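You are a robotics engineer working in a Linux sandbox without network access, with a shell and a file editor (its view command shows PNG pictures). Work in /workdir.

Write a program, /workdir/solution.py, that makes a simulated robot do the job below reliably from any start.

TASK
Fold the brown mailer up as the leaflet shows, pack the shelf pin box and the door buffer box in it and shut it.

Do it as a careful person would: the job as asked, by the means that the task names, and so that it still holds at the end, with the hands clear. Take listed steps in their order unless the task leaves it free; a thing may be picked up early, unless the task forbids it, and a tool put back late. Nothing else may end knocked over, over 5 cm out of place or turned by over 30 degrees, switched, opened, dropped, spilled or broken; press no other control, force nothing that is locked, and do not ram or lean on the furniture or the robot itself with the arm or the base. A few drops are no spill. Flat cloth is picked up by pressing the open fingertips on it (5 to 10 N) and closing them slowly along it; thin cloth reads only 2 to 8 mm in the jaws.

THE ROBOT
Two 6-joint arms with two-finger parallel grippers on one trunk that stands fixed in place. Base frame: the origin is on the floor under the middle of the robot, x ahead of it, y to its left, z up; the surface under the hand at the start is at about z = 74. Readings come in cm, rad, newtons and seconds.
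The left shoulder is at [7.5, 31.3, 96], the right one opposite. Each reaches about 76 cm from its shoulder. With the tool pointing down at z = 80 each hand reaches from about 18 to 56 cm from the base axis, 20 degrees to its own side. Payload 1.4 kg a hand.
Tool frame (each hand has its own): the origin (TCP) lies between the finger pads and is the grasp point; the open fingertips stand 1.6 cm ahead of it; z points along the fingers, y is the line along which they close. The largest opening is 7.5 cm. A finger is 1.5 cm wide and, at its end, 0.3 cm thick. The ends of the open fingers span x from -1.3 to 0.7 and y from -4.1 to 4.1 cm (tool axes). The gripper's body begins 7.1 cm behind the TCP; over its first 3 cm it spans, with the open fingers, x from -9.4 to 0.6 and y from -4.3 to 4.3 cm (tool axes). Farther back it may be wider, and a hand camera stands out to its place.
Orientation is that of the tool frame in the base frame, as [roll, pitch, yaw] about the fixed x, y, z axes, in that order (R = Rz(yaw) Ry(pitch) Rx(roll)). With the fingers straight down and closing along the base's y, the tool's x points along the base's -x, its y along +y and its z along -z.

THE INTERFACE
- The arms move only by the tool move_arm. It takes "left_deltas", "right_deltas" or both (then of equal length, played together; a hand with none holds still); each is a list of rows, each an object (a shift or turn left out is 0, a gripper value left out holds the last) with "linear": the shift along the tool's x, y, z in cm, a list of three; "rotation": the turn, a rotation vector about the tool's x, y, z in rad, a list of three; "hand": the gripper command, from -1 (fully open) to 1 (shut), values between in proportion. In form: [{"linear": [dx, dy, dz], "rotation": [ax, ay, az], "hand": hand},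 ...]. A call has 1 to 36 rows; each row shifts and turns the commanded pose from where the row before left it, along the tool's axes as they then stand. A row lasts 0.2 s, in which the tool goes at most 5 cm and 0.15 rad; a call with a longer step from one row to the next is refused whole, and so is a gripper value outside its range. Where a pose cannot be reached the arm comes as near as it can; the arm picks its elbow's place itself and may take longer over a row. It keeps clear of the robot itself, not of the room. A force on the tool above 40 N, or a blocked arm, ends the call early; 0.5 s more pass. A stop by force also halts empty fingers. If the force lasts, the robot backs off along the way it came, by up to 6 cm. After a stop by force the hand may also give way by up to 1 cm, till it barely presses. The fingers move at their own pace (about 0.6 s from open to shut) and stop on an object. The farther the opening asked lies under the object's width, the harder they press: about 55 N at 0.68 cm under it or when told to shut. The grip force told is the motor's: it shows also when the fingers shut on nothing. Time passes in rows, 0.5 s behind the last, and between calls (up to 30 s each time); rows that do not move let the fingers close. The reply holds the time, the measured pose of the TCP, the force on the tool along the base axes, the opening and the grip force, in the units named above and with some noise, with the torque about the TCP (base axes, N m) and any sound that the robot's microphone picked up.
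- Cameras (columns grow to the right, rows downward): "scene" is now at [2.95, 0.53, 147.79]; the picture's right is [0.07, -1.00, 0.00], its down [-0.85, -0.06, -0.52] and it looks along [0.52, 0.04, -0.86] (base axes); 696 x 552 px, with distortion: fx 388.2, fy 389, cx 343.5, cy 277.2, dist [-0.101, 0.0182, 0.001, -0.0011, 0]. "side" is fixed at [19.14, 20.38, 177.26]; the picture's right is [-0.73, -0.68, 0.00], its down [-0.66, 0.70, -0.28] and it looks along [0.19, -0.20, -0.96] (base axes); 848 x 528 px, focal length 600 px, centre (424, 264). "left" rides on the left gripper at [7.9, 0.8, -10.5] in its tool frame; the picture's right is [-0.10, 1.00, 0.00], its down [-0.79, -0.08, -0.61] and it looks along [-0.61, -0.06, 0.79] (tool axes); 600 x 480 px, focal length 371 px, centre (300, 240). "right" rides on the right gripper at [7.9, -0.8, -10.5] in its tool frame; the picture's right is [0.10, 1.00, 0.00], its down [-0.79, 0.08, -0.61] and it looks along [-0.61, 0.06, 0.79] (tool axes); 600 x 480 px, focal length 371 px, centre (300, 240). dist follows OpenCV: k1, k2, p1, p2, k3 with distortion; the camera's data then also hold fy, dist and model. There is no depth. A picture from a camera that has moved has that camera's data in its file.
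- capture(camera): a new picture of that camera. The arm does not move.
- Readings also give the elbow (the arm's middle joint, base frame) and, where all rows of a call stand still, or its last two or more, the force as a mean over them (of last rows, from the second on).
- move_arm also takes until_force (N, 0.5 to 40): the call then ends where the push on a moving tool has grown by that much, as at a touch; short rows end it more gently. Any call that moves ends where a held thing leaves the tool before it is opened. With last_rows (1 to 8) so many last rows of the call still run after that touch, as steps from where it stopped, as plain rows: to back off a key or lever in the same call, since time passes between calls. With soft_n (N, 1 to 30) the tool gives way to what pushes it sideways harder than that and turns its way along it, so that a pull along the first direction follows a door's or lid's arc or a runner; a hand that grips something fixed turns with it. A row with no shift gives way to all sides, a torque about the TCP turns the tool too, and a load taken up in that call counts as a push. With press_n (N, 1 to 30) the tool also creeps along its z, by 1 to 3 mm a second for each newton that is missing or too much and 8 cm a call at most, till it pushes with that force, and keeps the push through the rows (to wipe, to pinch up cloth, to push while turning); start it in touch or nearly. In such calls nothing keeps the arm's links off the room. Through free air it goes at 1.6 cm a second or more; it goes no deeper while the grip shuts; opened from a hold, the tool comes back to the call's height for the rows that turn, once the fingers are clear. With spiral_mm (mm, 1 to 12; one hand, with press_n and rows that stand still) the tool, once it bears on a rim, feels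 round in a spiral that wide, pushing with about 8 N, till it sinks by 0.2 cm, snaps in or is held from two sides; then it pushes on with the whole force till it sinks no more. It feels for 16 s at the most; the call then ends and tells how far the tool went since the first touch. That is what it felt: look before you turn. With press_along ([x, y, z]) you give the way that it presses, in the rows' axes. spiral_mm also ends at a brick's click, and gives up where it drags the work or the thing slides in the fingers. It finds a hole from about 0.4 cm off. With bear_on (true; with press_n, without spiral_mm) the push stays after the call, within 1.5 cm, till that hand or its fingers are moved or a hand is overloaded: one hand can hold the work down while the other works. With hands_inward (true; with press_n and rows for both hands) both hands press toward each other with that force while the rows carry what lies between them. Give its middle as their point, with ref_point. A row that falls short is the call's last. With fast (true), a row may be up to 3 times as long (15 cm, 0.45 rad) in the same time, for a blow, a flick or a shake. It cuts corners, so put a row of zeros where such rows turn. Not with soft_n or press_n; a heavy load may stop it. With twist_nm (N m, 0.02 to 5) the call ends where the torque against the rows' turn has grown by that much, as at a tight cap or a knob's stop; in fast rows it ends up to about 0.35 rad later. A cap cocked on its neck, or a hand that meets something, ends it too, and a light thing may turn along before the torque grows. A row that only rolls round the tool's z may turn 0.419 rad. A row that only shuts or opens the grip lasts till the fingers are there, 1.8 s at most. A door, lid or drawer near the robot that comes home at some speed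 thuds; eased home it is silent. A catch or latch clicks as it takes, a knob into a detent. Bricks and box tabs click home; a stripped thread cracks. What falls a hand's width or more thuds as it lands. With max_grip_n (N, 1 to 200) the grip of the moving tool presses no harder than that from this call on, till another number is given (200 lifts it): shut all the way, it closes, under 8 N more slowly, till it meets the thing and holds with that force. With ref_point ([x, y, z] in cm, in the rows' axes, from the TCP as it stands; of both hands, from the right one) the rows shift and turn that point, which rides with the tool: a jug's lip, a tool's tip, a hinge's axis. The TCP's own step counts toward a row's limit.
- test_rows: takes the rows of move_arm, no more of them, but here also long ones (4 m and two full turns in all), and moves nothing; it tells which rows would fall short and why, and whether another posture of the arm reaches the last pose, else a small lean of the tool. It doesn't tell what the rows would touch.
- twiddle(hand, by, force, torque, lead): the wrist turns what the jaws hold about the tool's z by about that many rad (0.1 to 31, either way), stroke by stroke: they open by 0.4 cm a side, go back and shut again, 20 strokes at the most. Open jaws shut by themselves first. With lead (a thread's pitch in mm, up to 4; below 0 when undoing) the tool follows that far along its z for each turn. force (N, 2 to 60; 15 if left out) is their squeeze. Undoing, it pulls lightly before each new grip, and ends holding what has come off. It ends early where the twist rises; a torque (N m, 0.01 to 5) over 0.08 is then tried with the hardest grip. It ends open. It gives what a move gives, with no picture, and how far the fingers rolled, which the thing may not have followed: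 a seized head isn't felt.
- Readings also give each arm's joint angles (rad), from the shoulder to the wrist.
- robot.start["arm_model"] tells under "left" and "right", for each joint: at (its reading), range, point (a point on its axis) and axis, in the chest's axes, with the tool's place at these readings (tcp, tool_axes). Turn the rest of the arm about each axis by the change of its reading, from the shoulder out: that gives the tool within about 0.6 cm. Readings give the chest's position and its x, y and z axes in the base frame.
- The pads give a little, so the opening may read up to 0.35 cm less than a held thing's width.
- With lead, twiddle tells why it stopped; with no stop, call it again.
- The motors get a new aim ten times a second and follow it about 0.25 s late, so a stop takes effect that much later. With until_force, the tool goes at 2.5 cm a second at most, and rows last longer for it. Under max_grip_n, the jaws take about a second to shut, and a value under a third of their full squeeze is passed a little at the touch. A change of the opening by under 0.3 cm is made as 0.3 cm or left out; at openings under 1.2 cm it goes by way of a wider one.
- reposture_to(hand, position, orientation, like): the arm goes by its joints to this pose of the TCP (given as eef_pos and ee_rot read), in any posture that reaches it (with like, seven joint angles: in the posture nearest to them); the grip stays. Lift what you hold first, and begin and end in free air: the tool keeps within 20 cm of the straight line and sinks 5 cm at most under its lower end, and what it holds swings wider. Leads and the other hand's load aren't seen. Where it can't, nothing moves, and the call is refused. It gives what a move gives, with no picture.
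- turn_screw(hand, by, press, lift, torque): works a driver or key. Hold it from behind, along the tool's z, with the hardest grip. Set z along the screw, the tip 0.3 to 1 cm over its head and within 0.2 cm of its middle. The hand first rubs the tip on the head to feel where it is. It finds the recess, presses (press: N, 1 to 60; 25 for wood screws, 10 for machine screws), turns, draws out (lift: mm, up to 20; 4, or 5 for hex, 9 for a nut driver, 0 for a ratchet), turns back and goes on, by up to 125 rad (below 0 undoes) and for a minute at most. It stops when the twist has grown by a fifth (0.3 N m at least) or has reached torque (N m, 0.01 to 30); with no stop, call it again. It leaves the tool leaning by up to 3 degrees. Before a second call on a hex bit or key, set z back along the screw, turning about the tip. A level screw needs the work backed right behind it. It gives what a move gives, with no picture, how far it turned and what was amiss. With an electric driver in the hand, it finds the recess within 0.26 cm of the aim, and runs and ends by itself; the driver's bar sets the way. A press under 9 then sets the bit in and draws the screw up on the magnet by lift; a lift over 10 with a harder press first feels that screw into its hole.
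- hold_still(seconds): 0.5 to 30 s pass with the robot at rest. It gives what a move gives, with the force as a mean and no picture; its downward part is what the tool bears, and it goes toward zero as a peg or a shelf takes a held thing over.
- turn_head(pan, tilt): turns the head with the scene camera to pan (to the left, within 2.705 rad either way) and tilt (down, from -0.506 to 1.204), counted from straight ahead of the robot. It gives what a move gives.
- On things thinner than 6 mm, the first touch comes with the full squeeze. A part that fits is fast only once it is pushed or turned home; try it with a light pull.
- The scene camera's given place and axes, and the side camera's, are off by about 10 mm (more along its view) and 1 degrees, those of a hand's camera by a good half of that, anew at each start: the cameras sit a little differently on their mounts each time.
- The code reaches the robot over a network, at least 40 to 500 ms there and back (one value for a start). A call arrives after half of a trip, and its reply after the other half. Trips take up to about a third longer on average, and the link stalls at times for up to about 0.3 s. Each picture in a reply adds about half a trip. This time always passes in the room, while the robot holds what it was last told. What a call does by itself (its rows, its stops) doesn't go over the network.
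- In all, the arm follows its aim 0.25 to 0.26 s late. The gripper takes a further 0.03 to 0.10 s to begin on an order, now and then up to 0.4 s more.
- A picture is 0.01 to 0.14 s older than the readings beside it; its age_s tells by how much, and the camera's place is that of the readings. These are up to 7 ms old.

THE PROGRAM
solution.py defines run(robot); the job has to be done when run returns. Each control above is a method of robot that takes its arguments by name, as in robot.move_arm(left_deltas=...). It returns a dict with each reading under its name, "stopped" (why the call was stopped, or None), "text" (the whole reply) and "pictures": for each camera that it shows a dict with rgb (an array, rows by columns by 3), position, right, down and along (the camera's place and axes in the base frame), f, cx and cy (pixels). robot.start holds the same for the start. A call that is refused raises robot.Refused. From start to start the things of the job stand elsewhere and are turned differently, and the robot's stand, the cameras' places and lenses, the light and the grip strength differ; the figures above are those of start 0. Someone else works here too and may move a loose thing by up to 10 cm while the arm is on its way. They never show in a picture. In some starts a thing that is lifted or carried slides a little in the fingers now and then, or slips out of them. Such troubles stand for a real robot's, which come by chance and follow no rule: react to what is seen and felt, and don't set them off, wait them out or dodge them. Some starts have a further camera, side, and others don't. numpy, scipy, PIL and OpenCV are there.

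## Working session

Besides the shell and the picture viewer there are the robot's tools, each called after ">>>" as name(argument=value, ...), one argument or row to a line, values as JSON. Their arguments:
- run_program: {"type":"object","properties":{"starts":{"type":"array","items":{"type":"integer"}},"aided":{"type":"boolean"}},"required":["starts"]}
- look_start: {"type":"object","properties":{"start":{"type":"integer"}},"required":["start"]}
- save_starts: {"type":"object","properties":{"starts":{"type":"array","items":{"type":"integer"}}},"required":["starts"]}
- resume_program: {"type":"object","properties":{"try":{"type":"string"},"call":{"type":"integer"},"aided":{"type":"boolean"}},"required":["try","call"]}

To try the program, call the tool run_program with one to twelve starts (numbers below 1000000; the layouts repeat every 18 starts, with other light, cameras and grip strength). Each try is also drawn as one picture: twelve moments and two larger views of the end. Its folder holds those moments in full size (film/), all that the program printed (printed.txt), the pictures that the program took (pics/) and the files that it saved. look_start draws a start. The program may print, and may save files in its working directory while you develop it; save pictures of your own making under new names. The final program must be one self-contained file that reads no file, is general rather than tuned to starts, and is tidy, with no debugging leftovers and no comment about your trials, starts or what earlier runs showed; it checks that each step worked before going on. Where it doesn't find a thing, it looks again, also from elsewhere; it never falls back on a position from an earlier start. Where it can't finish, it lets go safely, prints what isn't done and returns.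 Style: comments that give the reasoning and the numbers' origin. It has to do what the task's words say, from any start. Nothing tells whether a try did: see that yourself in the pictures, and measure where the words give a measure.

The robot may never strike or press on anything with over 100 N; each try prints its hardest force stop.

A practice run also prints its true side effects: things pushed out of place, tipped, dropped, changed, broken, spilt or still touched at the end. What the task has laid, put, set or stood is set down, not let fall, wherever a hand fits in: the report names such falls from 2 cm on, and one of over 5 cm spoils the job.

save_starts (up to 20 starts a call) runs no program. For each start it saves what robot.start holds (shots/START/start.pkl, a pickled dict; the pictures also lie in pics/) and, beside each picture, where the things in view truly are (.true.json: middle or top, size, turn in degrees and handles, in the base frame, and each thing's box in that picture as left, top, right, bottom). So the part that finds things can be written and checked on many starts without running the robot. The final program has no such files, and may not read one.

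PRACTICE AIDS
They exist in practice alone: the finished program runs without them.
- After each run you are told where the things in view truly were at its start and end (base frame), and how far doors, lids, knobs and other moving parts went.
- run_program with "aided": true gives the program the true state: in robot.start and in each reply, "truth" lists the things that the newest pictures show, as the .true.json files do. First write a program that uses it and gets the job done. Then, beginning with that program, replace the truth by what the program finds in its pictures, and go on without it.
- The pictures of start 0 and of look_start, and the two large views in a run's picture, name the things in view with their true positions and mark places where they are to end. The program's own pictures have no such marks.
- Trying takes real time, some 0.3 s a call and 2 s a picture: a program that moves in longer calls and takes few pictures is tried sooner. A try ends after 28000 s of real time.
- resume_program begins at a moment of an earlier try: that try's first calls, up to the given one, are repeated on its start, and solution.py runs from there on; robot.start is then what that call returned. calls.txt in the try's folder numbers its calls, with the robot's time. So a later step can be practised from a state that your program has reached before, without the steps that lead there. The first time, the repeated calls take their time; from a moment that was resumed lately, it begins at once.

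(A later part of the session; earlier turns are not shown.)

```bash
cd /workdir && cat src/a_geom.py src/b2_arm.py src/b3_rig.py
```

```text
import cv2
import numpy as np
from scipy.spatial.transform import Rotation

# ---------------------------------------------------------------- geometry
# Lengths are in cm and angles in degrees unless a name says otherwise.

TABLE = 74.0
UP = np.array([0.0, 0.0, 1.0])


def vec(*values):
    return np.array(values, float)


def unit(v):
    return np.asarray(v, float) / np.linalg.norm(v)


def sin(degrees):
    return np.sin(np.radians(degrees))


def cos(degrees):
    return np.cos(np.radians(degrees))


def wrap(degrees, period=360):
    return (degrees + period / 2) % period - period / 2


def exp_rot(w):
    """Rotation matrix of a rotation vector in rad."""
    return cv2.Rodrigues(np.asarray(w, float))[0]


def log_rot(matrix):
    return Rotation.from_matrix(matrix).as_rotvec()


def turn(axis, degrees):
    return exp_rot(unit(axis) * np.radians(degrees))


def axes(z, x):
    """Tool axes with the fingers along z and the camera's side as near to x as may be."""
    z = unit(z)
    x = unit(x - z * np.dot(x, z))
    return np.stack([x, np.cross(z, x), z], 1)


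# ---------------------------------------------------------------- the blank
# Mailer frame: origin on the table under the middle of the base, x to the right,
# y toward the lid. The outline was traced from a rectified picture of the flat blank.

CARD = 0.3
HALF_X, HALF_Y, WALL = 10.8, 6.65, 6.3
EAR_X, EAR = 10.48, 6.15
RIM_X, INNER_X, SIDE_X = 17.1, 17.8, 23.85
LID_Y, TUCK_Y, TUCK = 12.95, 25.95, 5.7
WING_X, WING = 9.65, 5.45


def blank_panels():
    """name -> (parent, point on the crease, crease axis, convex outline); parents come first."""
    def both(half):
        return half + [(-x, y) for x, y in half[::-1]]

    panels = {
        "base": (None, None, None, both([(HALF_X, -HALF_Y), (HALF_X, HALF_Y)])),
        "front": ("base", (0, -HALF_Y), (-1, 0, 0), both([(EAR_X, -LID_Y), (EAR_X, -HALF_Y)])),
        "back": ("base", (0, HALF_Y), (1, 0, 0), both([(EAR_X, HALF_Y), (EAR_X, LID_Y)])),
        "lid": ("back", (0, LID_Y), (1, 0, 0), both([(WING_X, LID_Y), (WING_X, TUCK_Y)])),
        "tuck": ("lid", (0, TUCK_Y), (1, 0, 0),
                 both([(9.27, TUCK_Y), (9.27, 29.8), (9.0, 30.7), (8.3, 31.4), (7.4, TUCK_Y + TUCK)])),
    }
    ear = [(EAR_X, 7.0), (EAR_X + EAR, 7.0), (EAR_X + EAR, 11.1), (14.3, 12.45), (EAR_X, 12.75)]
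    right = {
        "front ear": ("front", EAR_X, [(x, -y) for x, y in ear]),
        "back ear": ("back", EAR_X, ear),
        "outer": ("base", HALF_X, [(HALF_X, -6.7), (RIM_X, -6.7), (RIM_X, 6.7), (HALF_X, 6.7)]),
        "rim": ("outer", RIM_X, [(RIM_X, -6.35), (INNER_X, -6.35), (INNER_X, 6.35), (RIM_X, 6.35)]),
        "inner": ("rim", INNER_X, [(INNER_X, -6.35), (SIDE_X, -6.1), (SIDE_X, 6.1), (INNER_X, 6.35)]),
        "wing": ("lid", WING_X, [(WING_X, 13.15), (10.9, 13.5), (12.2, 14.35), (13.5, 15.8),
                                 (WING_X + WING, 18.5), (WING_X + WING, 23.4), (WING_X, 25.25)]),
    }
    for side, s in (("right", 1), ("left", -1)):
        for name, (parent, x0, outline) in right.items():
            parent = parent if parent in panels else f"{side} {parent}"
            panels[f"{side} {name}"] = (parent, (s * x0, 0), (0, -s, 0), [(s * x, y) for x, y in outline])
    return panels


PANELS = blank_panels()


def placements(shape):
    """name -> (R, t) that takes a point of the flat blank to the base frame.

    shape holds the mailer's x, y and yaw, and the angle of each crease that isn't flat."""
    out = {"base": (turn(UP, shape["yaw"]), vec(shape["x"], shape["y"], TABLE))}
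    for name, (parent, point, axis, _) in PANELS.items():
        if parent:
            rot, shift = out[parent]
            bend, pivot = turn(axis, shape.get(name, 0)), vec(*point, CARD / 2)
            out[name] = (rot @ bend, rot @ (pivot - bend @ pivot) + shift)
    return out


# ---------------------------------------------------------------- the arms

HANDS = ("left", "right")
SIGN = {"left": -1, "right": 1}     # of x in the mailer frame
JOINTS = [0, 1, 3, 4, 5, 6]         # the third of the seven readings is no joint
TIP = vec(0.1, 0, 1.6)              # midway between the fingers' ends, in the tool frame
OPEN = 7.5
# Found by pressing a fingertip on the table: how far each joint stays behind its
# aim, and how far it bends on top of what it reads, in rad for each N cm.
SOFTNESS = 0.01 / vec(300, 360, 350, 20, 16, 10)
FLEX = 0.01 / vec(1500, 1800, 1200, 150, 90, 100)
WEIGHT = vec(0, 0, -10)             # of wrist and gripper, in N


class Arm:
    """One arm's kinematics. Angles called true have the zero errors and the bending added."""

    def __init__(self, model, chest):
        self.rest = vec(*model["at"])[JOINTS]
        self.limits = np.array(model["range"], float)[JOINTS].T
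        self.points = np.array(model["point"], float)[JOINTS] + chest
        self.axes = np.array([unit(a) for a in np.array(model["axis"], float)[JOINTS]])
        u, _, vt = np.linalg.svd(np.array(model["tool_axes"], float).T)
        self.tool = vec(*model["tcp"]) + chest, u @ vt
        self.zero = np.zeros(6)

    def forward(self, angles):
        """The tip's place, the tool's axes, and the Jacobian (tip's shift, then turn)."""
        rot, shift = np.eye(3), np.zeros(3)
        points, spins = np.zeros((6, 3)), np.zeros((6, 3))
        for i in range(6):
            points[i], spins[i] = rot @ self.points[i] + shift, rot @ self.axes[i]
            step = exp_rot(spins[i] * (angles[i] - self.rest[i]))
            rot, shift = step @ rot, step @ (shift - points[i]) + points[i]
        tip = rot @ (self.tool[0] + self.tool[1] @ TIP) + shift
        return tip, rot @ self.tool[1], np.hstack([np.cross(spins, tip - points), spins]).T

    def inverse(self, tip, rot, angles):
        """Angles for a pose, from a guess near them, and by how many cm they miss it."""
        scale = vec(1, 1, 1, 20, 20, 20)
        for _ in range(40):
            at, axes_at, jacobian = self.forward(angles)
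            miss = np.r_[tip - at, cv2.Rodrigues(rot @ axes_at.T)[0].ravel()] * scale
            if np.abs(miss).max() < 0.005:
                break
            jacobian = jacobian * scale[:, None]
            step = np.linalg.solve(jacobian.T @ jacobian + 0.3 * np.eye(6), jacobian.T @ miss)
            angles = np.clip(angles + step * min(1, 0.4 / np.abs(step).max()), *self.limits)
        return angles, np.linalg.norm(miss)

    def facing(self, tip, rot):
        """A guess for inverse: elbow up, turned toward the place, the wrist rolled to suit."""
        out = tip - 25 * rot[:, 2] - self.points[0]
        angles = vec(np.arctan2(out[1], out[0]) * self.axes[0, 2], 0.6, 1.7, 0.8, np.pi / 2, 0)
        _, at, jacobian = self.forward(angles)
        swung = exp_rot(np.cross(at[:, 2], rot[:, 2])) @ at
        roll = np.arctan2(np.cross(swung[:, 0], rot[:, 0]) @ rot[:, 2], swung[:, 0] @ rot[:, 0])
        angles[5] = roll * np.sign(jacobian[3:, 5] @ at[:, 2])
        return np.clip(angles, *self.limits)

    def error(self, angles, zero=None):
        """True angles less read ones, for the unloaded arm."""
        _, rot, jacobian = self.forward(angles)
        torque = jacobian.T @ np.r_[WEIGHT, np.cross(-15.6 * rot[:, 2], WEIGHT)]
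        return (self.zero if zero is None else zero) + FLEX * torque


class Trouble(Exception):
    """A step could not be done."""


class Pose:
    """Where a hand's tip is to be, its axes, its opening, and its push (N) and twist (N cm) there."""

    def __init__(self, tip, rot, gap=0.0, push=(0, 0, 0), twist=(0, 0, 0)):
        self.tip, self.rot, self.gap, self.push, self.twist = vec(*tip), rot, gap, vec(*push), vec(*twist)

    def but(self, **changes):
        return Pose(**{**vars(self), **changes})

    def shifted(self, by):
        return self.but(tip=self.tip + by)

    def toward(self, other, t):
        rot = self.rot @ exp_rot(t * log_rot(self.rot.T @ other.rot))
        return Pose(rot=rot, **{name: value + t * (vars(other)[name] - value)
                                for name, value in vars(self).items() if name != "rot"})

    def rows_to(self, other, step):
        """Rows needed to get there; a turn counts as the way of a point 25 cm out."""
        way = max(np.linalg.norm(other.tip - self.tip), 25 * np.linalg.norm(log_rot(self.rot.T @ other.rot)))
        return max(1, int(np.ceil(max(way / step, np.linalg.norm(other.push - self.push) / 4,
                                      abs(other.gap - self.gap) / (2.5 * step)))))


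class Rig:
    """The robot, moved in true poses."""

    def __init__(self, robot):
        self.robot, self.reading = robot, robot.start
        chest = vec(*robot.start["chest position"])
        self.arms = {h: Arm(robot.start["arm_model"][h], chest) for h in HANDS}
        self.mounts = {name: np.zeros(6) for name in HANDS + ("scene",)}
        self.aim, self.goal, self.guess = {}, {}, {}
        for hand in HANDS:
            self.restart(hand, self.opening(hand))

    def angles(self, hand):
        return vec(*self.reading[hand + "_joint angles"])[JOINTS]

    def opening(self, hand):
        return self.reading[hand + "_finger_gap"]

    def force(self, hand):
        """The force on the tool."""
        return vec(*self.reading[hand + "_wrist_force"])

    def pose(self, hand):
        """Where the hand truly is."""
        arm, angles = self.arms[hand], self.angles(hand)
        # The load is told better by how far the joints lag than by the force reading.
        aimed, _ = arm.inverse(self.aim[hand][0] + self.aim[hand][1] @ TIP, self.aim[hand][1], angles)
        bent = FLEX / SOFTNESS * (angles - aimed)
        return Pose(*arm.forward(angles + arm.error(angles) + bent)[:2], self.opening(hand))

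    def restart(self, hand, gap):
        """After a stop the robot counts its rows from where the hand stands."""
        rot = Rotation.from_euler("xyz", self.reading[hand + "_ee_rot"]).as_matrix()
        self.aim[hand] = vec(*self.reading[hand + "_eef_pos"]), rot
        self.goal[hand] = Pose(*self.aim[hand], gap)
        self.retell(hand)

    def retell(self, hand):
        """Takes the goal from where the hand stands."""
        self.guess[hand] = self.angles(hand) + self.arms[hand].error(self.angles(hand))
        self.goal[hand] = Pose(*self.arms[hand].forward(self.guess[hand])[:2], self.goal[hand].gap)

    def rows(self, hand, poses):
        """The rows for these poses, each with the aim and the angles that it leaves."""
        arm, angles, (place, rot), out = self.arms[hand], self.guess[hand], self.aim[hand], []
        for pose in poses:
            angles, miss = arm.inverse(pose.tip, pose.rot, angles)
            if miss > 1.0:
                raise Trouble(f"the {hand} hand can't reach {np.round(pose.tip, 1)}")
            # A soft joint pushes by being aimed beyond where it can go.
            lead = (SOFTNESS + FLEX) * (arm.forward(angles)[2].T @ np.r_[pose.push, pose.twist])
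            tip, new_rot, _ = arm.forward(np.clip(angles - arm.error(angles) + lead, *arm.limits))
            new_place = tip - new_rot @ TIP
            shift, spin = new_place - place, log_rot(rot.T @ new_rot)
            count = int(max(np.linalg.norm(shift) / 4.9, np.linalg.norm(spin) / 0.148)) + 1
            for _ in range(count):
                row = {"linear": (rot.T @ shift / count).tolist(), "rotation": (spin / count).tolist(),
                       "hand": float(np.clip(1 - 2 * pose.gap / OPEN, -1, 1))}
                place, rot = place + shift / count, rot @ exp_rot(spin / count)
                out.append((row, (place, rot), angles, pose))
        return out

    def play(self, tracks, **options):
        """Plays a pose a row. Returns False if the robot ended it early."""
        rows = {hand: self.rows(hand, poses) for hand, poses in tracks.items()}
        length = max(map(len, rows.values()))
        for hand, steps in rows.items():
            steps += [({"hand": steps[-1][0]["hand"]},) + steps[-1][1:]] * (length - len(steps))
        for first in range(0, length, 36):
            part = {hand: steps[first:first + 36] for hand, steps in rows.items()}
            self.reading = self.robot.move_arm(
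                **{hand + "_deltas": [step[0] for step in steps] for hand, steps in part.items()}, **options)
            whole = True
            for hand, steps in part.items():
                _, self.aim[hand], self.guess[hand], self.goal[hand] = steps[-1]
                if self.reading["stopped"] or hand + " hand out of reach" in self.reading["text"]:
                    self.restart(hand, self.goal[hand].gap)
                    whole = False
            if not whole:
                return False
        return True

    def move(self, hand, *poses, **options):
        return self.move_together({hand: poses}, **options)

    def move_together(self, ways, step=2.5, **options):
        """Each hand goes through its poses in straight lines, in time with the other, step cm a row."""
        tracks, last = {hand: [] for hand in ways}, dict(self.goal)
        for poses in zip(*ways.values()):
            count = max(last[hand].rows_to(pose, step) for hand, pose in zip(ways, poses))
            for hand, pose in zip(ways, poses):
                tracks[hand] += [last[hand].toward(pose, (k + 1) / count) for k in range(count)]
                last[hand] = pose
        return self.play(tracks, **options)

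    def joint_track(self, hand, pose):
        """Poses on the way that turns each joint evenly, which no joint's end can cut off."""
        arm, begin, first = self.arms[hand], self.guess[hand], self.goal[hand]
        end, miss = arm.inverse(pose.tip, pose.rot, arm.facing(pose.tip, pose.rot))
        if miss > 1.0:
            raise Trouble(f"the {hand} hand can't reach {np.round(pose.tip, 1)}")
        count = int(max(np.linalg.norm(pose.tip - first.tip) / 3.5, np.linalg.norm(end - begin) / 0.13)) + 1
        return [Pose(*arm.forward(begin + (end - begin) * k / count)[:2], pose.gap) for k in range(1, count + 1)]

    def travel(self, **poses):
        """Free moves of one hand or both."""
        return self.play({hand: self.joint_track(hand, pose) for hand, pose in poses.items()})

    def wait(self, seconds):
        self.reading = self.robot.hold_still(seconds=seconds)

    def look(self, camera):
        """A picture, with its camera where it truly is."""
        view = View(self.robot.capture(camera=camera)["pictures"][camera])
        if camera in HANDS:
            view.angles = self.angles(camera)
            tip, rot, _ = self.arms[camera].forward(view.angles)
            view.mount = rot.T @ (view.position - tip), rot.T @ view.axes
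            view.given = self.hand_camera(camera, view, self.arms[camera].zero, np.zeros(6))
            grey = cv2.GaussianBlur(view.rgb.mean(2), (0, 0), 2)
            fingers = grey < 0.42 * np.percentile(grey, 85)
            view.hidden = cv2.dilate(fingers.astype(np.uint8), np.ones((5, 5)))
        else:
            view.given = view.position, view.axes
        view.position, view.axes = nudged(view.given, self.mounts[camera])
        self.hide_robot(view, camera)
        return view

    def hand_camera(self, hand, view, zero, mount):
        arm = self.arms[hand]
        tip, rot, _ = arm.forward(view.angles + arm.error(view.angles, zero))
        return nudged((tip + rot @ view.mount[0], rot @ view.mount[1]), mount)

    def hide_robot(self, view, camera):
        """Marks what the trunk's deck and the arms cover in the head's picture."""
        if camera != "scene":
            return
        deck = np.array([(x, y, 89.3) for x in (0, 16.8) for y in (-42, 42)])
        fill_hull(view.hidden, view.project(deck))
        ball = np.array([unit(v) for v in np.mgrid[-1:2, -1:2, -1:2].reshape(3, -1).T if v.any()])
        for hand in HANDS:
            pose, elbow = self.pose(hand), vec(*self.reading[hand + "_elbow"])
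            palm, wrist = (pose.tip + pose.rot @ vec(-4.5, 0, -back) for back in (11, 27))
            shoulder = self.arms[hand].points[0] * [1, 1, 0] + vec(0, 0, 96)
            links = [(shoulder, 6, elbow, 6.5), (elbow, 8, wrist, 7.5), (wrist, 6.5, palm, 7.5),
                     (palm, 7.5, pose.tip, 1 + pose.gap / 2), (palm, 4, pose.tip + pose.rot @ vec(8.5, 0, -12.5), 2.5)]
            for a, size_a, b, size_b in links:
                fill_hull(view.hidden, view.project(np.vstack([a + size_a * ball, b + size_b * ball])))
```

```bash
cd /workdir && cat src/c1_moves.py exp/g5.py exp/g4.py mk.sh devlib.py
```

```text
# ---------------------------------------------------------------- handling card

ALONG_X, ALONG_Y = vec(1, 0, 0), vec(0, 1, 0)
OTHER = {"left": "right", "right": "left"}
PARKED = {hand: Pose((22, -46 * SIGN[hand], 100), DOWN, OPEN) for hand in HANDS}
TABLE_FRICTION = 0.55


class Job:
    """The robot and the mailer as last seen. Points and directions are in the mailer frame."""

    def __init__(self, rig, shape):
        self.rig, self.shape = rig, shape

    def pose(self, tip, fingers, camera, gap=0.0, push=(0, 0, 0), twist=(0, 0, 0), panel="base", **creases):
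        """A hand's pose, given on a panel; creases are angles that differ from those seen."""
        rot, shift = placements({**self.shape, **creases})[panel]
        return Pose(rot @ tip + shift, rot @ axes(vec(*fingers), vec(*camera)), gap, rot @ push, rot @ twist)

    def tip(self, hand):
        rot, shift = placements(self.shape)["base"]
        return rot.T @ (self.rig.pose(hand).tip - shift)

    def park(self):
        self.rig.travel(**PARKED)

    def look(self, within=4, **loose):
        view = self.rig.look("scene")
        shape = search_mailer(view, self.shape, self.shape["yaw"] + np.arange(-12, 13, 4), within)
        self.shape, share = refine_mailer([view], shape, loose)
        return share

    def press(self, poses, force):
        """Sets fingertips down from above. Returns how much higher than thought each met something."""
        self.rig.travel(**{hand: pose.shifted(9 * UP) for hand, pose in poses.items()})
        self.rig.move_together({hand: [pose.shifted(1.2 * UP)] for hand, pose in poses.items()})
        self.rig.move_together({hand: [pose, pose.but(push=-force * UP)] for hand, pose in poses.items()}, step=0.4)
        return {hand: self.rig.pose(hand).tip[2] - pose.tip[2] for hand, pose in poses.items()}

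    def lift_off(self, *hands):
        """Eases the push and rises."""
        eased = {hand: self.rig.goal[hand].but(push=(0, 0, 0), twist=(0, 0, 0)) for hand in hands}
        self.rig.move_together({hand: [pose, pose.shifted(UP), pose.shifted(9 * UP)] for hand, pose in eased.items()})

    def drag(self, spots, path, force=9):
        """A fingertip of each hand, on its spot of the card, takes the mailer through the places of path."""
        tips = {hand: [self.pose(spot, -UP, ALONG_X, **place).tip for place in path] for hand, spot in spots.items()}
        higher = self.press({hand: Pose(way[0], DOWN) for hand, way in tips.items()}, force)
        ways = {}
        for hand, way in tips.items():
            way = np.array(way) + higher[hand] * UP
            onward = [TABLE_FRICTION * d / (np.linalg.norm(d) + 1e-6) for d in np.gradient(way, axis=0)]
            ways[hand] = [Pose(tip, DOWN, push=force * (d - UP)) for tip, d in zip(way, onward)]
            ways[hand].append(Pose(way[-1], DOWN, push=-force * UP))
        self.rig.move_together(ways, step=0.8)
        self.lift_off(*spots)
        self.shape.update(path[-1])

    def edge_pose(self, crease, out, x, radius, angle, lean, inward=0.0, upward=0.0, gap=OPEN):
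        """The outer finger's end at a point that swings about a crease; out leads from the crease to the edge."""
        across = UP * sin(lean) - out * cos(lean)
        along = out * cos(angle) + UP * sin(angle)
        return self.pose(crease + along * radius + across * gap / 2, -out * sin(lean) - UP * cos(lean), x, gap,
                         -along * inward + (UP * cos(angle) - out * sin(angle)) * upward)

    def catch(self, hand, crease, out, length, x, lean, preload, bend, top=42):
        """Raises a flat panel by its edge, by friction, and lets it spring back to half of that."""
        crease = vec(*crease, 0.05)

        def swing(radius, angle, *push):
            return self.edge_pose(crease, out, x, radius, angle, lean, *push)

        def shortfall():
            finger = self.tip(hand) + (out * cos(lean) - UP * sin(lean)) * OPEN / 2
            return length - np.linalg.norm((finger - crease) * (abs(out) + UP))

        crease[2] += self.press({hand: swing(length + 1, 0)}, 7)[hand]
        # As the load comes off the table, the finger slides along it up to the edge.
        self.rig.move(hand, swing(length, 0, 7, -4), *[swing(length, 0, 7, up) for up in np.linspace(-3.5, 0, 8)], step=0.3)
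        st(self,hand,'edge %.1f'%shortfall())
        caught = shortfall() < 1.3
        if caught:
            crease -= out * max(shortfall(), -0.6)
            path = [swing(length, 0, preload, up) for up in np.linspace(0, bend, 4)]
            path += [swing(length, angle, preload, bend) for angle in np.geomspace(5, top + 5, 26) - 5]
            for k in range(0,30,DEV_N):
                self.rig.move(hand, *path[k:k+DEV_N]); st(self,hand,'up %.1f'%shortfall())
            caught = shortfall() < 1.2
        self.rig.move(hand, swing(length + 1.5, top - 15), swing(length + 1.5, top - 15).shifted(4 * UP), step=0.6)
        return caught
DEV_N=10
def run(robot):
    job=resume(robot); rig=job.rig; h='right'
    job.lift_off('left'); job.park()
    job.shape.update({'back':85,'lid':-45,'left back ear':-30,'right back ear':-30,'right wing':15})
    loose={'back':10,'lid':10,'left back ear':15,'right back ear':15,'right wing':15}
    print(job.look(**loose),fmt(job.shape),tr())
    a=vec(job.shape['x'],job.shape['y'],job.shape['yaw']); b=vec(40,0,-90)
    job.drag({'left':vec(-20,0,.3),'right':vec(20,0,.3)},[dict(zip(('x','y','yaw'),a+(b-a)*t)) for t in np.linspace(0,1,6)])
    job.park(); print(job.look(**loose),fmt(job.shape),tr()); rig.wait(.5); st(job,h)
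    job.press({'left':job.pose(vec(-3,0,.3),(.2,.1,-1),(-1,0,0))},27); st(job,'left','hold')
    for lean in (10,18,18):
        ok=job.catch(h,(3.5,-HALF_Y),-ALONG_Y,WALL,(1,0,0),lean,11,6); st(job,h,str(ok))
        if ok: break
DEV_N=33
def run(robot):
    job=resume(robot); rig=job.rig; h='right'
    def wp(tb,tl,w,be,Mw=0,Ml=0,Mg=None,gap=0):
        p=job.pose(vec(12.9,20.5,.15),(-cos(be),sin(be),0),(0,-1,0),gap,panel='right wing',back=tb,lid=tl,**{'right wing':w})
        R,c=placements(job.shape)['base']; P=R.T@(p.tip-c)
        arms=np.array([P[1:]-(HALF_Y,0),P[1:]-(HALF_Y+WALL*cos(tb),WALL*sin(tb))])[:,::-1]*[-1,1]
        A=np.c_[arms,[10,10]]  # least effort: 10 Ncm of twist count as 1 N
        u=np.linalg.lstsq(A,vec(Mw,Ml),rcond=None)[0]
        return p.but(push=R@vec(0,*u[:2]),twist=R@vec(u[2]*10,0,0))
    def go(q,**kw):
        p=wp(*q); rig.move(h,p,step=1,**kw); R=placements(job.shape)['base'][0]
        st(job,h,str(q)+str(np.round(R.T@p.push)[1:])+'%.0f'%(R.T@p.twist)[0])
    for q in ((15,5,45,-5,40,20),(45,6,40,-15,42,20),(85,6,30,-22,42,20),(50,3,35,-25,5,0)): go(q,max_grip_n=20)
    for q in ((48,-10,35,-25,0,-35),(52,-28,35,-25,5,-40),(75,-38,25,-28,30,-40),(100,-48,15,-33,42,-40),(135,-70,10,-42,45,-40),(168,-98,10,-50,60,-40)): go(q,max_grip_n=200)
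    for q in ((140,-80,10,-42,25,-25),(95,-48,15,-33,0,0)): go(q)
    p=wp(*q,gap=4); rig.move(h,p); rig.move(h,p.shifted(-p.rot[:,2]*5)); st(job,h,'free')
    rig.look('scene'); rig.wait(1); st(job,h)
#!/bin/bash
# dev build: src + dev helpers + experiment file [run number, call to resume from]
cd /workdir; cat src/*.py exp/devlib.py "$1" > solution.py
if [ -n "$2" ]; then python3 - "$2" "$3" >> solution.py <<'X'
import sys,glob,pickle
d=sorted(glob.glob('/workdir/runs/%03d_*'%int(sys.argv[1])))
d=[x for x in d if len(sys.argv[1].split())==1][-1] if len(d)==1 else [x for x in d if x.endswith('start'+__import__('os').environ['S'])][0]
S=pickle.load(open(d+'/state.pkl','rb')); n=int(sys.argv[2])
print('RESUME_CALL=%d\nRESUME_STATE=%r'%(n,S[n])); print(d,file=sys.stderr)
X
fi
python3 -m py_compile solution.pycat: devlib.py: No such file or directory
```

```bash
cd /workdir && cat src/b1_vision.py src/b4_find.py exp/devlib.py
```

```text
# ---------------------------------------------------------------- seeing

class View:
    """A picture with its camera, and how much each pixel looks like brown card."""

    def __init__(self, picture):
        self.rgb = picture["rgb"].astype(np.float32)
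        self.position = vec(*picture["position"])
        given = np.array([picture["right"], picture["down"], picture["along"]], float).T
        u, _, vt = np.linalg.svd(given)
        self.axes = u @ vt
        self.focal = vec(picture["f"], picture.get("fy", picture["f"]))
        self.centre = vec(picture["cx"], picture["cy"])
        self.dist = picture.get("dist", [0] * 5)
        self.slack = 12 if self.position[2] > 135 else 60       # pixels that an outline may be off
        self.hidden = np.zeros(self.rgb.shape[:2], np.uint8)
        smooth = cv2.GaussianBlur(self.rgb, (0, 0), 0.8)
        # Red against blue, relative to the brightness, so that shadows drop out.
        self.warmth = (smooth[..., 0] - smooth[..., 2]) / (smooth.sum(2) + 20)

    def project(self, points, camera=None):
        position, rot = camera or (self.position, self.axes)
        d = (points - position) @ rot
        x, y = (d[..., i] / np.maximum(d[..., 2], 1) for i in (0, 1))
        k1, k2, p1, p2, k3 = self.dist
        r2 = np.minimum(x * x + y * y, 2)
        gain = 1 + k1 * r2 + k2 * r2 ** 2 + k3 * r2 ** 3
        bent = [x * gain + 2 * p1 * x * y + p2 * (r2 + 2 * x * x), y * gain + p1 * (r2 + 2 * y * y) + 2 * p2 * x * y]
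        return np.stack(bent, -1) * self.focal + self.centre


def sample(image, uv, outside=0):
    uv = uv.astype(np.float32)
    return cv2.remap(image, uv[..., 0], uv[..., 1], cv2.INTER_LINEAR, borderValue=outside)


def fill_hull(mask, uv, value=1):
    hull = cv2.convexHull(np.round(np.clip(uv, -5000, 5000) * 16).astype(np.int32))
    cv2.fillConvexPoly(mask, hull, value, shift=4)


def slab(name):
    """A panel's corners on both faces of the flat card."""
    return np.array([(x, y, z) for z in (0, CARD) for x, y in PANELS[name][3]])


def edge_points(name, spacing=0.6):
    """Points along a panel's edges, on both faces, each with a second one a little farther along."""
    corners = np.array(PANELS[name][3])
    pairs = []
    for a, b in zip(corners, np.roll(corners, -1, 0)):
        count = max(1, round(np.linalg.norm(b - a) / spacing))
        for t in (np.arange(count) + 0.5) / count:
            p = a + (b - a) * t
            pairs += [[(*p, z), (*(p + 0.1 * unit(b - a)), z)] for z in (0, CARD)]
    return np.array(pairs)


SLABS = {name: slab(name) for name in PANELS}
EDGES = {name: edge_points(name) for name in PANELS}


def mailer_edges(shape):
    placed = placements(shape)
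    return np.concatenate([EDGES[name] @ rot.T + shift for name, (rot, shift) in placed.items()])


def match_outline(view, camera, shape, reach):
    """Pairs the outline of the mailer, as modelled, with the nearest step from card to table.

    Returns the model points' indices, the pixels found, the normals there, and the
    number of points that should have been in sight."""
    mask = np.zeros(view.warmth.shape, np.uint8)
    middles = []
    for name, (rot, shift) in placements(shape).items():
        corners = SLABS[name] @ rot.T + shift
        fill_hull(mask, view.project(corners, camera))
        middles += [corners.mean(0)] * len(EDGES[name])
    points = mailer_edges(shape)
    uv = view.project(points, camera)
    along, uv = uv[:, 1] - uv[:, 0], uv[:, 0]
    normal = along[:, ::-1] * [1, -1] / (np.linalg.norm(along, axis=1, keepdims=True) + 1e-9)
    normal *= np.sign(np.sum(normal * (uv - view.project(np.array(middles), camera)), 1))[:, None]
    outside = uv[:, None] + normal[:, None] * vec(1.6, 3.5)[:, None]
    free = (sample(mask, outside, 1) == 0).all(1) & (sample(view.hidden, outside, 1) == 0).all(1)
    index = np.flatnonzero(free & ((points[:, 0] - camera[0]) @ camera[1][:, 2] > 3))
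    if not len(index):
        return index, np.zeros((0, 2)), np.zeros((0, 2)), 0
    steps = np.arange(-reach - 3, reach + 3.1, 0.5)
    rays = uv[index, None] + normal[index, None] * steps[:, None]
    sideways = normal[index, None, ::-1] * [1, -1]
    # The weakest of three parallel rays counts, which drops edges that run another way.
    profiles = [sample(view.warmth, rays + k * sideways) for k in (-3, 0, 3)]
    drop = np.min([p[:, :-8] - p[:, 8:] for p in profiles], 0)
    blocked = sample(view.hidden, rays, 1) > 0
    drop[blocked[:, :-8] | blocked[:, 8:]] = 0
    best = np.argmax(drop * (1 - 0.4 * np.abs(steps[4:-4]) / reach), 1)
    rows = np.arange(len(index))
    window = np.clip(best[:, None] + np.arange(-4, 5), 0, drop.shape[1] - 1)
    weight = np.maximum(drop[rows[:, None], window], 0) ** 2 + 1e-12
    offset = (weight * steps[4:-4][window]).sum(1) / weight.sum(1)
    good = drop[rows, best] > 0.04
    found = uv[index] + normal[index] * offset[:, None]
    return index[good], found[good], normal[index][good], len(index)


def fit_outline(views, model, spread, reaches, extra=lambda p: np.zeros(0)):
    """Least squares on outlines. model(p) gives the mailer's shape and each view's camera.

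    spread is the standard deviation that p has about zero beforehand; extra(p) gives further
    misses in pixels. Returns p and, for each view, the share of the outline in sight that
    lies where the fit puts it."""
    p = np.zeros(len(spread))
    for reach in reaches:
        shape, cameras = model(p)
        matches = [match_outline(v, c, shape, min(reach, v.slack)) for v, c in zip(views, cameras)]

        def misses(q):
            shape, cameras = model(q)
            points = mailer_edges(shape)[:, 0]
            return [np.sum((v.project(points[index], c) - found) * normal, 1)
                    for v, c, (index, found, normal, _) in zip(views, cameras, matches)] + [extra(q)]

        miss = np.concatenate(misses(p))
        slope = np.stack([(np.concatenate(misses(p + d)) - miss) * 100 for d in np.diag(spread) / 100], 1)
        step = np.zeros(len(p))
        for _ in range(8):
            # Neighbouring points err together, so each counts as if 3 px uncertain.
            weight = 1 / (1 + ((miss + slope @ step) / max(reach / 4, 0.8)) ** 2) ** 2 / 9
            weight[len(weight) - len(extra(p)):] = 1
            normal = slope.T * weight
            step = -np.linalg.solve(normal @ slope + np.eye(len(p)), normal @ miss + p / spread)
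        p = p + step * spread
    return p, [np.sum(np.abs(m) < 1.5) / max(match[3], 1) for m, match in zip(misses(p), matches)]


def nudged(camera, p):
    """A camera or tool pose, shifted by p[:3] and turned by p[3:] (rad) along its own axes."""
    return camera[0] + camera[1] @ p[:3], camera[1] @ exp_rot(p[3:6])


# ---------------------------------------------------------------- finding the blank, and calibrating on it

CELL = 0.5
GRID = np.stack(np.meshgrid(np.arange(-10, 105, CELL), np.arange(-75, 75, CELL), [TABLE], indexing="ij"), -1)[:, :, 0]
DOWN = axes(-UP, vec(-1, 0, 0))
# The corner of each open fingertip that stands highest in the hand's picture, from the tip.
FINGER_ENDS = np.array([(0.63, -3.96, -0.05), (0.63, 3.96, -0.05)])


def card_map(view):
    """The picture laid on the table: 1 for brown, -1 for grey, 0 where it is not in sight."""
    uv = view.project(GRID)
    warmth, seen = sample(view.warmth, uv), sample(view.hidden, uv, 1) == 0
    near = seen & (np.abs(GRID[..., 0] - 45) < 18) & (np.abs(GRID[..., 1]) < 40)
    grey = np.percentile(warmth[near], 25)
    return np.clip((warmth - grey - 0.06) / 0.03, -1, 1).astype(np.float32) * seen


def search_mailer(view, shape, yaws, within):
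    """The place and yaw where the mailer's shadow, as cast from the camera, best covers brown.

    Grey has to lie round it, which rules out the fence and the floor."""
    brown, best = card_map(view), (-np.inf, shape)
    for yaw in yaws:
        shadow = np.zeros(brown.shape, np.uint8)
        for name, (rot, shift) in placements({**shape, "yaw": yaw}).items():
            rays = SLABS[name] @ rot.T + shift - view.position
            on_table = view.position + rays * ((TABLE - view.position[2]) / rays[:, 2:])
            fill_hull(shadow, ((on_table - GRID[0, 0])[:, 1::-1]) / CELL)
        ring = cv2.dilate(shadow, np.ones((9, 9))) - shadow
        left, top, width, height = cv2.boundingRect(ring)
        template = (shadow - 1.5 * ring).astype(np.float32)[top:top + height, left:left + width]
        score = cv2.matchTemplate(brown, template, cv2.TM_CCORR)
        rows, columns = np.indices(score.shape)
        score[np.hypot(rows - top, columns - left) * CELL > within] = -np.inf
        row, column = np.unravel_index(np.argmax(score), score.shape)
        if score[row, column] > best[0]:
            moved = {"x": shape["x"] + (row - top) * CELL, "y": shape["y"] + (column - left) * CELL, "yaw": yaw}
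            best = score[row, column], {**shape, **moved}
    return best[1]


def changed(shape, names, by):
    return {**shape, **{name: shape.get(name, 0) + d for name, d in zip(names, by)}}


def refine_mailer(views, shape, loose=None, reaches=(10, 6, 4, 3, 3)):
    """Fits the mailer's place, and the creases named in loose (name -> how unsure, degrees)."""
    spread = {"x": 2, "y": 2, "yaw": 5, **(loose or {})}
    cameras = [(v.position, v.axes) for v in views]
    p, shares = fit_outline(views, lambda q: (changed(shape, spread, q), cameras), vec(*spread.values()), reaches)
    return changed(shape, spread, p), min(shares)


def finger_ends(views):
    """Pixels of the open fingertips, or None. The fingers stay dark while their background changes."""
    light = np.max([cv2.GaussianBlur(v.rgb.mean(2), (0, 0), 0.7) / np.percentile(v.rgb.mean(2), 85) for v in views], 0)
    expected = views[0].project(FINGER_ENDS, views[0].mount)
    found = []
    for u, v in np.round(expected).astype(int):
        patch = light[v - 45:v + 45, u - 45:u + 45]
        count, labels, stats, _ = cv2.connectedComponentsWithStats((patch < 0.72 * np.percentile(patch, 75)).astype(np.uint8))
        if count < 2:
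            return None
        rows, columns = np.nonzero(labels == 1 + np.argmax(stats[1:, cv2.CC_STAT_AREA]))
        found.append((columns[rows < rows.min() + 4].mean() + u - 45, rows.min() + v - 45))
    off = np.array(found) - expected
    return np.array(found) if np.abs(off).max() < 43 and abs(off[0, 1] - off[1, 1]) < 6 else None


def viewing_poses(rig, hand, target):
    """Poses from which the hand's camera sees the target, with the wrist bent another way in each."""
    foot = rig.arms[hand].points[0] * [1, 1, 0]
    out = unit((target - foot) * [1, 1, 0])
    across = np.cross(UP, out) * SIGN[hand]
    for lean, sideways, roll, height in ((0.1, 0, 0, 16), (0.3, 0.5, 60, 12), (0.25, -0.3, -50, 13), (0.6, 0.1, 10, 8)):
        rot = axes(lean * out + sideways * across - UP, turn(UP, roll * SIGN[hand]) @ -out)
        sight = rot @ unit(vec(-7.4, 0, 12.1))      # from the camera past the tip
        offset = (target + sight * height / sight[2] - foot) * [1, 1, 0]
        tip = foot + unit(offset) * min(np.linalg.norm(offset), 42 + 15 * lean) + (TABLE + height) * UP
        tip[0] = max(tip[0], 28 + 12 * lean)
        yield Pose(tip, rot, OPEN)


def calibrate(rig, scene, hand_views, shape):
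    """Finds the joints' zero errors and the cameras' true places from pictures of the flat blank.

    Returns the blank's place in the frame that all of them then agree on, and how well each picture fits."""
    place = ("x", "y", "yaw")
    views = [scene] + [v for hand in HANDS for v in hand_views[hand]]
    ends = {hand: finger_ends(hand_views[hand]) for hand in HANDS}

    def arm_part(p, hand):
        return np.split(p[9 + 12 * HANDS.index(hand):][:12], 2)

    def model(p):
        cameras = [nudged(scene.given, p[3:9])]
        for hand in HANDS:
            cameras += [rig.hand_camera(hand, v, *arm_part(p, hand)) for v in hand_views[hand]]
        return changed(shape, place, p), cameras

    def tip_misses(p):
        misses = [hand_views[h][0].project(FINGER_ENDS, nudged(hand_views[h][0].mount, arm_part(p, h)[1])) - ends[h]
                  for h in HANDS if ends[h] is not None]
        return np.ravel(misses)

    # The errors to be expected, as the robot's description gives them.
    spread = np.r_[3, 3, 5, [1] * 3, [0.018] * 3, np.tile(np.r_[[0.04] * 6, [0.5] * 3, [0.01] * 3], 2)]
    p, shares = fit_outline(views, model, spread, (60, 45, 30, 20, 12, 8, 5, 4), tip_misses)
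    rig.mounts["scene"] = p[3:9]
    for hand in HANDS:
        rig.arms[hand].zero, rig.mounts[hand] = arm_part(p, hand)
        rig.retell(hand)
    return changed(shape, place, p), shares

# ---- development only
import pickle, builtins, time
np.set_printoptions(precision=2, suppress=True, linewidth=170)
LOG=open('log.txt','w',buffering=1)
def print(*a,**k): builtins.print(*a,**k,file=LOG)
TRUTH={}
SHORT={'front wall':'front','back wall':'back','tuck flap':'tuck','outer wall':'outer','wall top':'rim','inner wall':'inner','lid wing':'wing'}
class Spy:
    def __init__(s,r): s.r=r; s.start=r.start; s.n=0; s.note(r.start)
    def note(s,rep):
        for t in rep.get('truth',[]) or []:
            n=t['name'].replace('brown mailer ','')
            for a,b in SHORT.items(): n=n.replace(a,b)
            TRUTH[n]=t
        extra=[l for l in rep['text'].split('\n') if not l.startswith(('clock','left_','right_','chest','head pan','left joints','right joints','truth','stops so far'))]
        if extra and 'left_eef_pos' in rep and s.n: print('   TEXT',s.n,extra)
        return rep
    def __getattr__(s,k):
        def f(**kw):
            s.n+=1; return s.note(getattr(s.r,k)(**kw))
        return f
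def tshape():
    m=TRUTH['brown mailer']
    return dict(x=m['centre'][0],y=m['centre'][1],yaw=m['yaw'],**{k:v['now'] for k,v in TRUTH.items() if 'now' in v})
def fmt(s):
    return '%.1f %.1f %.1f '%(s['x'],s['y'],s['yaw'])+' '.join('%s=%.0f'%(''.join(w[0] for w in k.split()) if ' ' in k else k,s[k]) for k in PANELS if abs(s.get(k,0))>1.5)
def tr():
    if 'brown mailer' not in TRUTH: return ''
    m=TRUTH['brown mailer']
    return 'T '+fmt(tshape())+(' tilt%s z%.1f'%(m['tilt'],m['centre'][2]) if m.get('tilt',0)>1 else '')
JOB=[None]; STATES={}
def keep(rig,**kw):
    job=JOB[0]
    STATES[rig.robot.n]=pickle.dumps(dict(zero={h:rig.arms[h].zero for h in HANDS},mounts=rig.mounts,aim=rig.aim,guess=rig.guess,
        goal={h:vars(g) for h,g in rig.goal.items()},job={k:v for k,v in vars(job).items() if k!='rig'} if job else {},truth=TRUTH))
    pickle.dump(STATES,open('state.pkl','wb'))
_play=Rig.play
def _kept(rig,*a,**k):
    r=_play(rig,*a,**k); keep(rig); return r
Rig.play=_kept
def st(job,h,tag=''):
    rig=job.rig; R,c=placements(job.shape)['base']; keep(rig)
    print('#%d'%rig.robot.n,tag,h[0],np.round(job.tip(h),1),'e',np.round(R.T@(rig.pose(h).tip-rig.goal[h].tip),1),'F',np.round(R.T@rig.force(h)).astype(int),'g%.2f'%rig.opening(h),tr())
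def parked(hand): return Pose((22,-46*SIGN[hand],100),DOWN,OPEN)
def begin(robot):
    rig=Rig(Spy(robot))
    rig.travel(**{h:parked(h) for h in HANDS})
    rig.robot.turn_head(pan=0,tilt=1.0)
    scene=rig.look('scene')
    shape=search_mailer(scene,dict(x=42,y=0,yaw=0),np.arange(-180,180,5),45)
    shape,q=refine_mailer([scene],shape)
    R,c=placements(shape)['base']; views={}
    for h in HANDS:
        views[h]=[]
        for p in viewing_poses(rig,h,c+R@vec(0,4,0)):
            rig.travel(**{h:p}); views[h].append(rig.look(h))
        rig.travel(**{h:parked(h)})
    shape,q=calibrate(rig,scene,views,shape); print(fmt(shape),np.array(q),tr())
    job=JOB[0]=Job(rig,shape); rig.look('scene'); rig.wait(.5); keep(rig); print('#%d'%rig.robot.n)
    return job
def resume(robot):
    """job as it stood at call RESUME_CALL of an earlier try"""
    d=pickle.loads(RESUME_STATE); TRUTH.update(d['truth'])
    rig=Rig(Spy(robot)); rig.robot.n=RESUME_CALL
    for h in HANDS: rig.arms[h].zero=d['zero'][h]
    rig.mounts=d['mounts']; rig.aim=d['aim']; rig.guess=d['guess']; rig.goal={h:Pose(**g) for h,g in d['goal'].items()}
    job=JOB[0]=Job(rig,None); vars(job).update(d['job'])
    return job
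def jt(rig,h):
    a=rig.arms[h]; q=rig.angles(h); qc,_=a.inverse(rig.aim[h][0]+rig.aim[h][1]@TIP,rig.aim[h][1],q)
    tip,R,Jm=a.forward(q); F=rig.force(h)
    tau=Jm.T@np.r_[F,vec(*rig.reading[h+'_wrist_torque'])*100+np.cross(-R@TIP,F)]/100
    return 'F%s dq%s tau%s raw%s'%(np.round(F).astype(int),np.round(np.degrees(q-qc),1),np.round(tau,1),np.round(a.forward(q+a.error(q))[0]-vec(0,0,74),2))
```

```bash
cd /workdir && cat dry.py last.sh mont.py exp/g1.py exp/g2.py exp/g3.py; ls runs; ls runs/025*; ls shots start0/pics
```

```text
"""dry run of solution.py: no physics, reports IK margins and clearances per call"""
import pickle,sys,os,numpy as np
src=open('/workdir/solution.py').read(); os.makedirs('/tmp/dry',exist_ok=True); os.chdir('/tmp/dry')
G={}; exec(compile(src,'solution.py','exec'),G)
sys.path.insert(0,'/workdir'); import chk
ST=chk.ST; Rig,Job,Pose,HANDS=G['Rig'],G['Job'],G['Pose'],G['HANDS']
VERB=len(sys.argv)>1
class Fake:
    start=ST
    def __getattr__(s,k): return lambda **kw: {**ST,'truth':[],'stopped':None}
cache={}
def pts(p):
    g=round(p.gap*2)/2
    if g not in cache: cache[g]=chk.tool_points(g)
    P,L=cache[g]; return P@p.rot.T+p.tip,L
N=[0]
def play(rig,tracks,**kw):
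    rows={h:rig.rows(h,p) for h,p in tracks.items()}; n=max(map(len,rows.values())); N[0]+=n+3
    worst={}
    def note(k,v,w=''):
        if k not in worst or v<worst[k][0]: worst[k]=(v,w)
    for i in list(range(0,n,2))+[n-1]:
        now={h:(rows[h][min(i,len(rows[h])-1)][3] if h in rows else rig.goal[h]) for h in HANDS}; W={h:pts(now[h]) for h in HANDS}
        for h in rows:
            q=rows[h][min(i,len(rows[h])-1)][2]; a=rig.arms[h]; m=np.degrees(np.minimum(q-a.limits[0],a.limits[1]-q)); note('marg',m.min(),h[0]+'j%d'%(m.argmin()+1))
            P,L=W[h]; far=(L!='tip')&(L!='finger'); note('tab',P[far,2].min()-74,h[0]+L[far][P[far,2].argmin()])
            note('plat',np.linalg.norm(np.maximum(np.c_[P[:,0]-16.5,np.abs(P[:,1])-42,P[:,2]-89.5],0),axis=1).min(),h[0])
            job=G['JOB'][0]
            if job is not None and job.shape:
                D=chk.panel_dist(P[far],job.shape); d,nm,l=min((d.min(),k,L[far][d.argmin()]) for k,d in D.items()); note('card',d,h[0]+l+'/'+nm)
        note('hands',np.linalg.norm(W['left'][0][::2,None]-W['right'][0][None,::2],axis=2).min())
    for h,r in rows.items(): _,rig.aim[h],rig.guess[h],rig.goal[h]=r[-1]
    lim=dict(marg=6,tab=1.5,plat=3,card=1,hands=4); bad=[f'{k} {v:.1f} {w}' for k,(v,w) in worst.items() if v<lim[k] or VERB]
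    if bad:
        f=sys._getframe(1); ch=[]
        while f and f.f_code.co_name!='<module>':
            if f.f_code.co_name not in('move','move_together','travel'): ch.append('%s:%d'%(f.f_code.co_name,f.f_lineno))
            f=f.f_back
        print('<'.join(ch[:3]),'n=%d'%n,' | '.join(bad))
    return True
Rig.play=play; Rig.pose=lambda s,h:s.goal[h]; Rig.look=lambda s,c:None; Rig.opening=lambda s,h:max(getattr(s,'goal',{}).get(h,Pose((0,0,0),0)).gap,.22)
Job.look=lambda s,*a,**k:1.0; G['st']=lambda *a,**k:None; G['keep']=lambda *a,**k:None
if 'dry_hook' in G: G['dry_hook']()
G['run'](Fake()); print('dry ok, about %d s'%(N[0]*.2))
#!/bin/bash
ls -d /workdir/runs/* | sort | tail -1
import cv2,sys,numpy as np
def mont(files,out,cols=3,w=None):
    ims=[cv2.imread(f) if isinstance(f,str) else f for f in files]
    if w: ims=[cv2.resize(i,(w,int(i.shape[0]*w/i.shape[1])),interpolation=cv2.INTER_AREA) for i in ims]
    H=max(i.shape[0] for i in ims);W=max(i.shape[1] for i in ims)
    rows=(len(ims)+cols-1)//cols
    M=np.zeros((rows*H,cols*W,3),np.uint8)
    for k,i in enumerate(ims):
        M[k//cols*H:k//cols*H+i.shape[0],k%cols*W:k%cols*W+i.shape[1]]=i
    cv2.imwrite(out,M)
if __name__=='__main__':
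    mont(sys.argv[4:],sys.argv[1],int(sys.argv[2]),int(sys.argv[3]))
DEV_N=33
def release(job,h):
    rig=job.rig; g=rig.goal[h].but(push=(0,0,0)); rig.move(h,g,g.shifted(UP*8),step=1.5)
def run(robot):
    job=resume(robot); rig=job.rig
    h='right'; L=WING
    crease=job.catch(h,(WING_X,20.5),ALONG_X,L,(0,-1,0)); st(job,h,'caught')
    under=lambda r,a,lean=45: job.edge_pose(crease,ALONG_X,(0,-1,0),4,r,a,lean)
    rig.move(h,under(L+1.5,5),step=1.5); st(job,h,'low')
    rig.move(h,under(L-1.8,9),step=.5); st(job,h,'under')
    def wp(tb,tl,w,be,gap=0):
        return job.pose(vec(12.9,20.5,.15),(-cos(be),sin(be),0),(0,-1,0),gap,panel='right wing',back=tb,lid=tl,**{'right wing':w})
    rig.move(h,wp(0,0,45,0,.8),step=.4); rig.move(h,wp(0,0,45,0),max_grip_n=30); rig.wait(1); st(job,h,'pinch')
    if TRUTH['right wing']['now']<20: return
    release(job,'left')
    hold=job.pose(vec(-5,-3,.3),(.2,0,-1),(-1,0,0))
    rig.travel(left=hold.shifted(UP*8))
    job.press('left',hold,22); st(job,'left','hold'); rig.look('scene')
    for k in ((15,3,45,-5),(35,0,42,-15),(55,-10,35,-25),(75,-25,20,-30),(100,-45,10,-30),(135,-75,5,-30),(155,-90,0,-30),(170,-103,0,-30)):
        rig.move(h,wp(*k),step=1); st(job,h,str(k))
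    for k in ((135,-80,5,-25),(100,-55,15,-20)):
        rig.move(h,wp(*k),step=1); st(job,h,str(k))
    p=wp(*k,gap=4); rig.move(h,p); rig.move(h,p.shifted(-p.rot[:,2]*5)); st(job,h,'free')
    rig.look('scene'); rig.wait(1); st(job,h)
def run(robot):
    job=resume(robot); rig=job.rig
    h='right'
    for crease,L,gap,lean,F in (((WING_X,20.5),WING,3,8,6),((EAR_X,9),EAR,3,15,6),((HALF_X,0),13.05,0,10,6)):
        crease=vec(*crease,.05)
        ep=lambda *a,**k: job.edge_pose(crease,ALONG_X,(0,-1,0),gap,*a,**k)
        p=ep(L+1,0,lean)
        rig.travel(right=p.shifted(UP*8))
        dz=job.press(h,p,7); st(job,h,'touch %.2f'%dz); crease[2]+=dz
        rig.move(h,ep(L,0,lean,F,-4),step=.3)
        rig.move(h,*[ep(L,0,lean,F,-4+.5*k) for k in range(1,13)]); st(job,h,'u2')
        for a in range(6):
            rig.move(h,*[ep(L,np.degrees((a*.12+.03*k)/L),lean,F,2) for k in range(1,5)]); st(job,h,'z%.2f'%(a*.12+.12))
        rig.move(h,ep(L,np.degrees(1.5/L),lean,F,2),step=.15); st(job,h,'z1.5')
        rig.move(h,ep(L+1.5,np.degrees(1/L),lean),step=.3); st(job,h,'off'); rig.move(h,rig.goal[h].shifted(UP*5))
def run(robot):
    job=resume(robot); rig=job.rig; h='right'
    for k in range(5):
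        rig.wait(.5); print('w',jt(rig,h))
    for k in range(8):
        rig.move(h,rig.goal[h].shifted(UP*.03),step=.03); print('m',jt(rig,h),tr())
    rig.move(h,rig.goal[h].but(push=(0,0,0)).shifted(vec(0,-2,3)))
    for k in range(4):
        rig.wait(.5); print('w',jt(rig,h))
    for k in range(8):
        rig.move(h,rig.goal[h].shifted(UP*.1),step=.03); print('m',jt(rig,h))
002_start11
003_start11
004_start11
005_start11
006_start11
007_start11
008_start11
009_start11
010_start11
011_start11
012_start11
013_start3
013_start8
014_start12
014_start15
014_start16
014_start4
014_start5
015_start11
015_start34
015_start5
016_start11
016_start5
017_start13
018_start4
019_start4
020_start4
021_start4
022_start4
023_start4
024_start4
025_start4
026_start4
calls.txt
film
film.png
log.txt
pics
printed.txt
solution.py
state.pkl
shots:
0
1
10
11
12
13
14
15
16
17
2
3
4
5
6
7
8
9

start0/pics:
000_left.json
000_left.png
000_right.json
000_right.png
000_scene.json
000_scene.png
000_side.json
000_side.png
```

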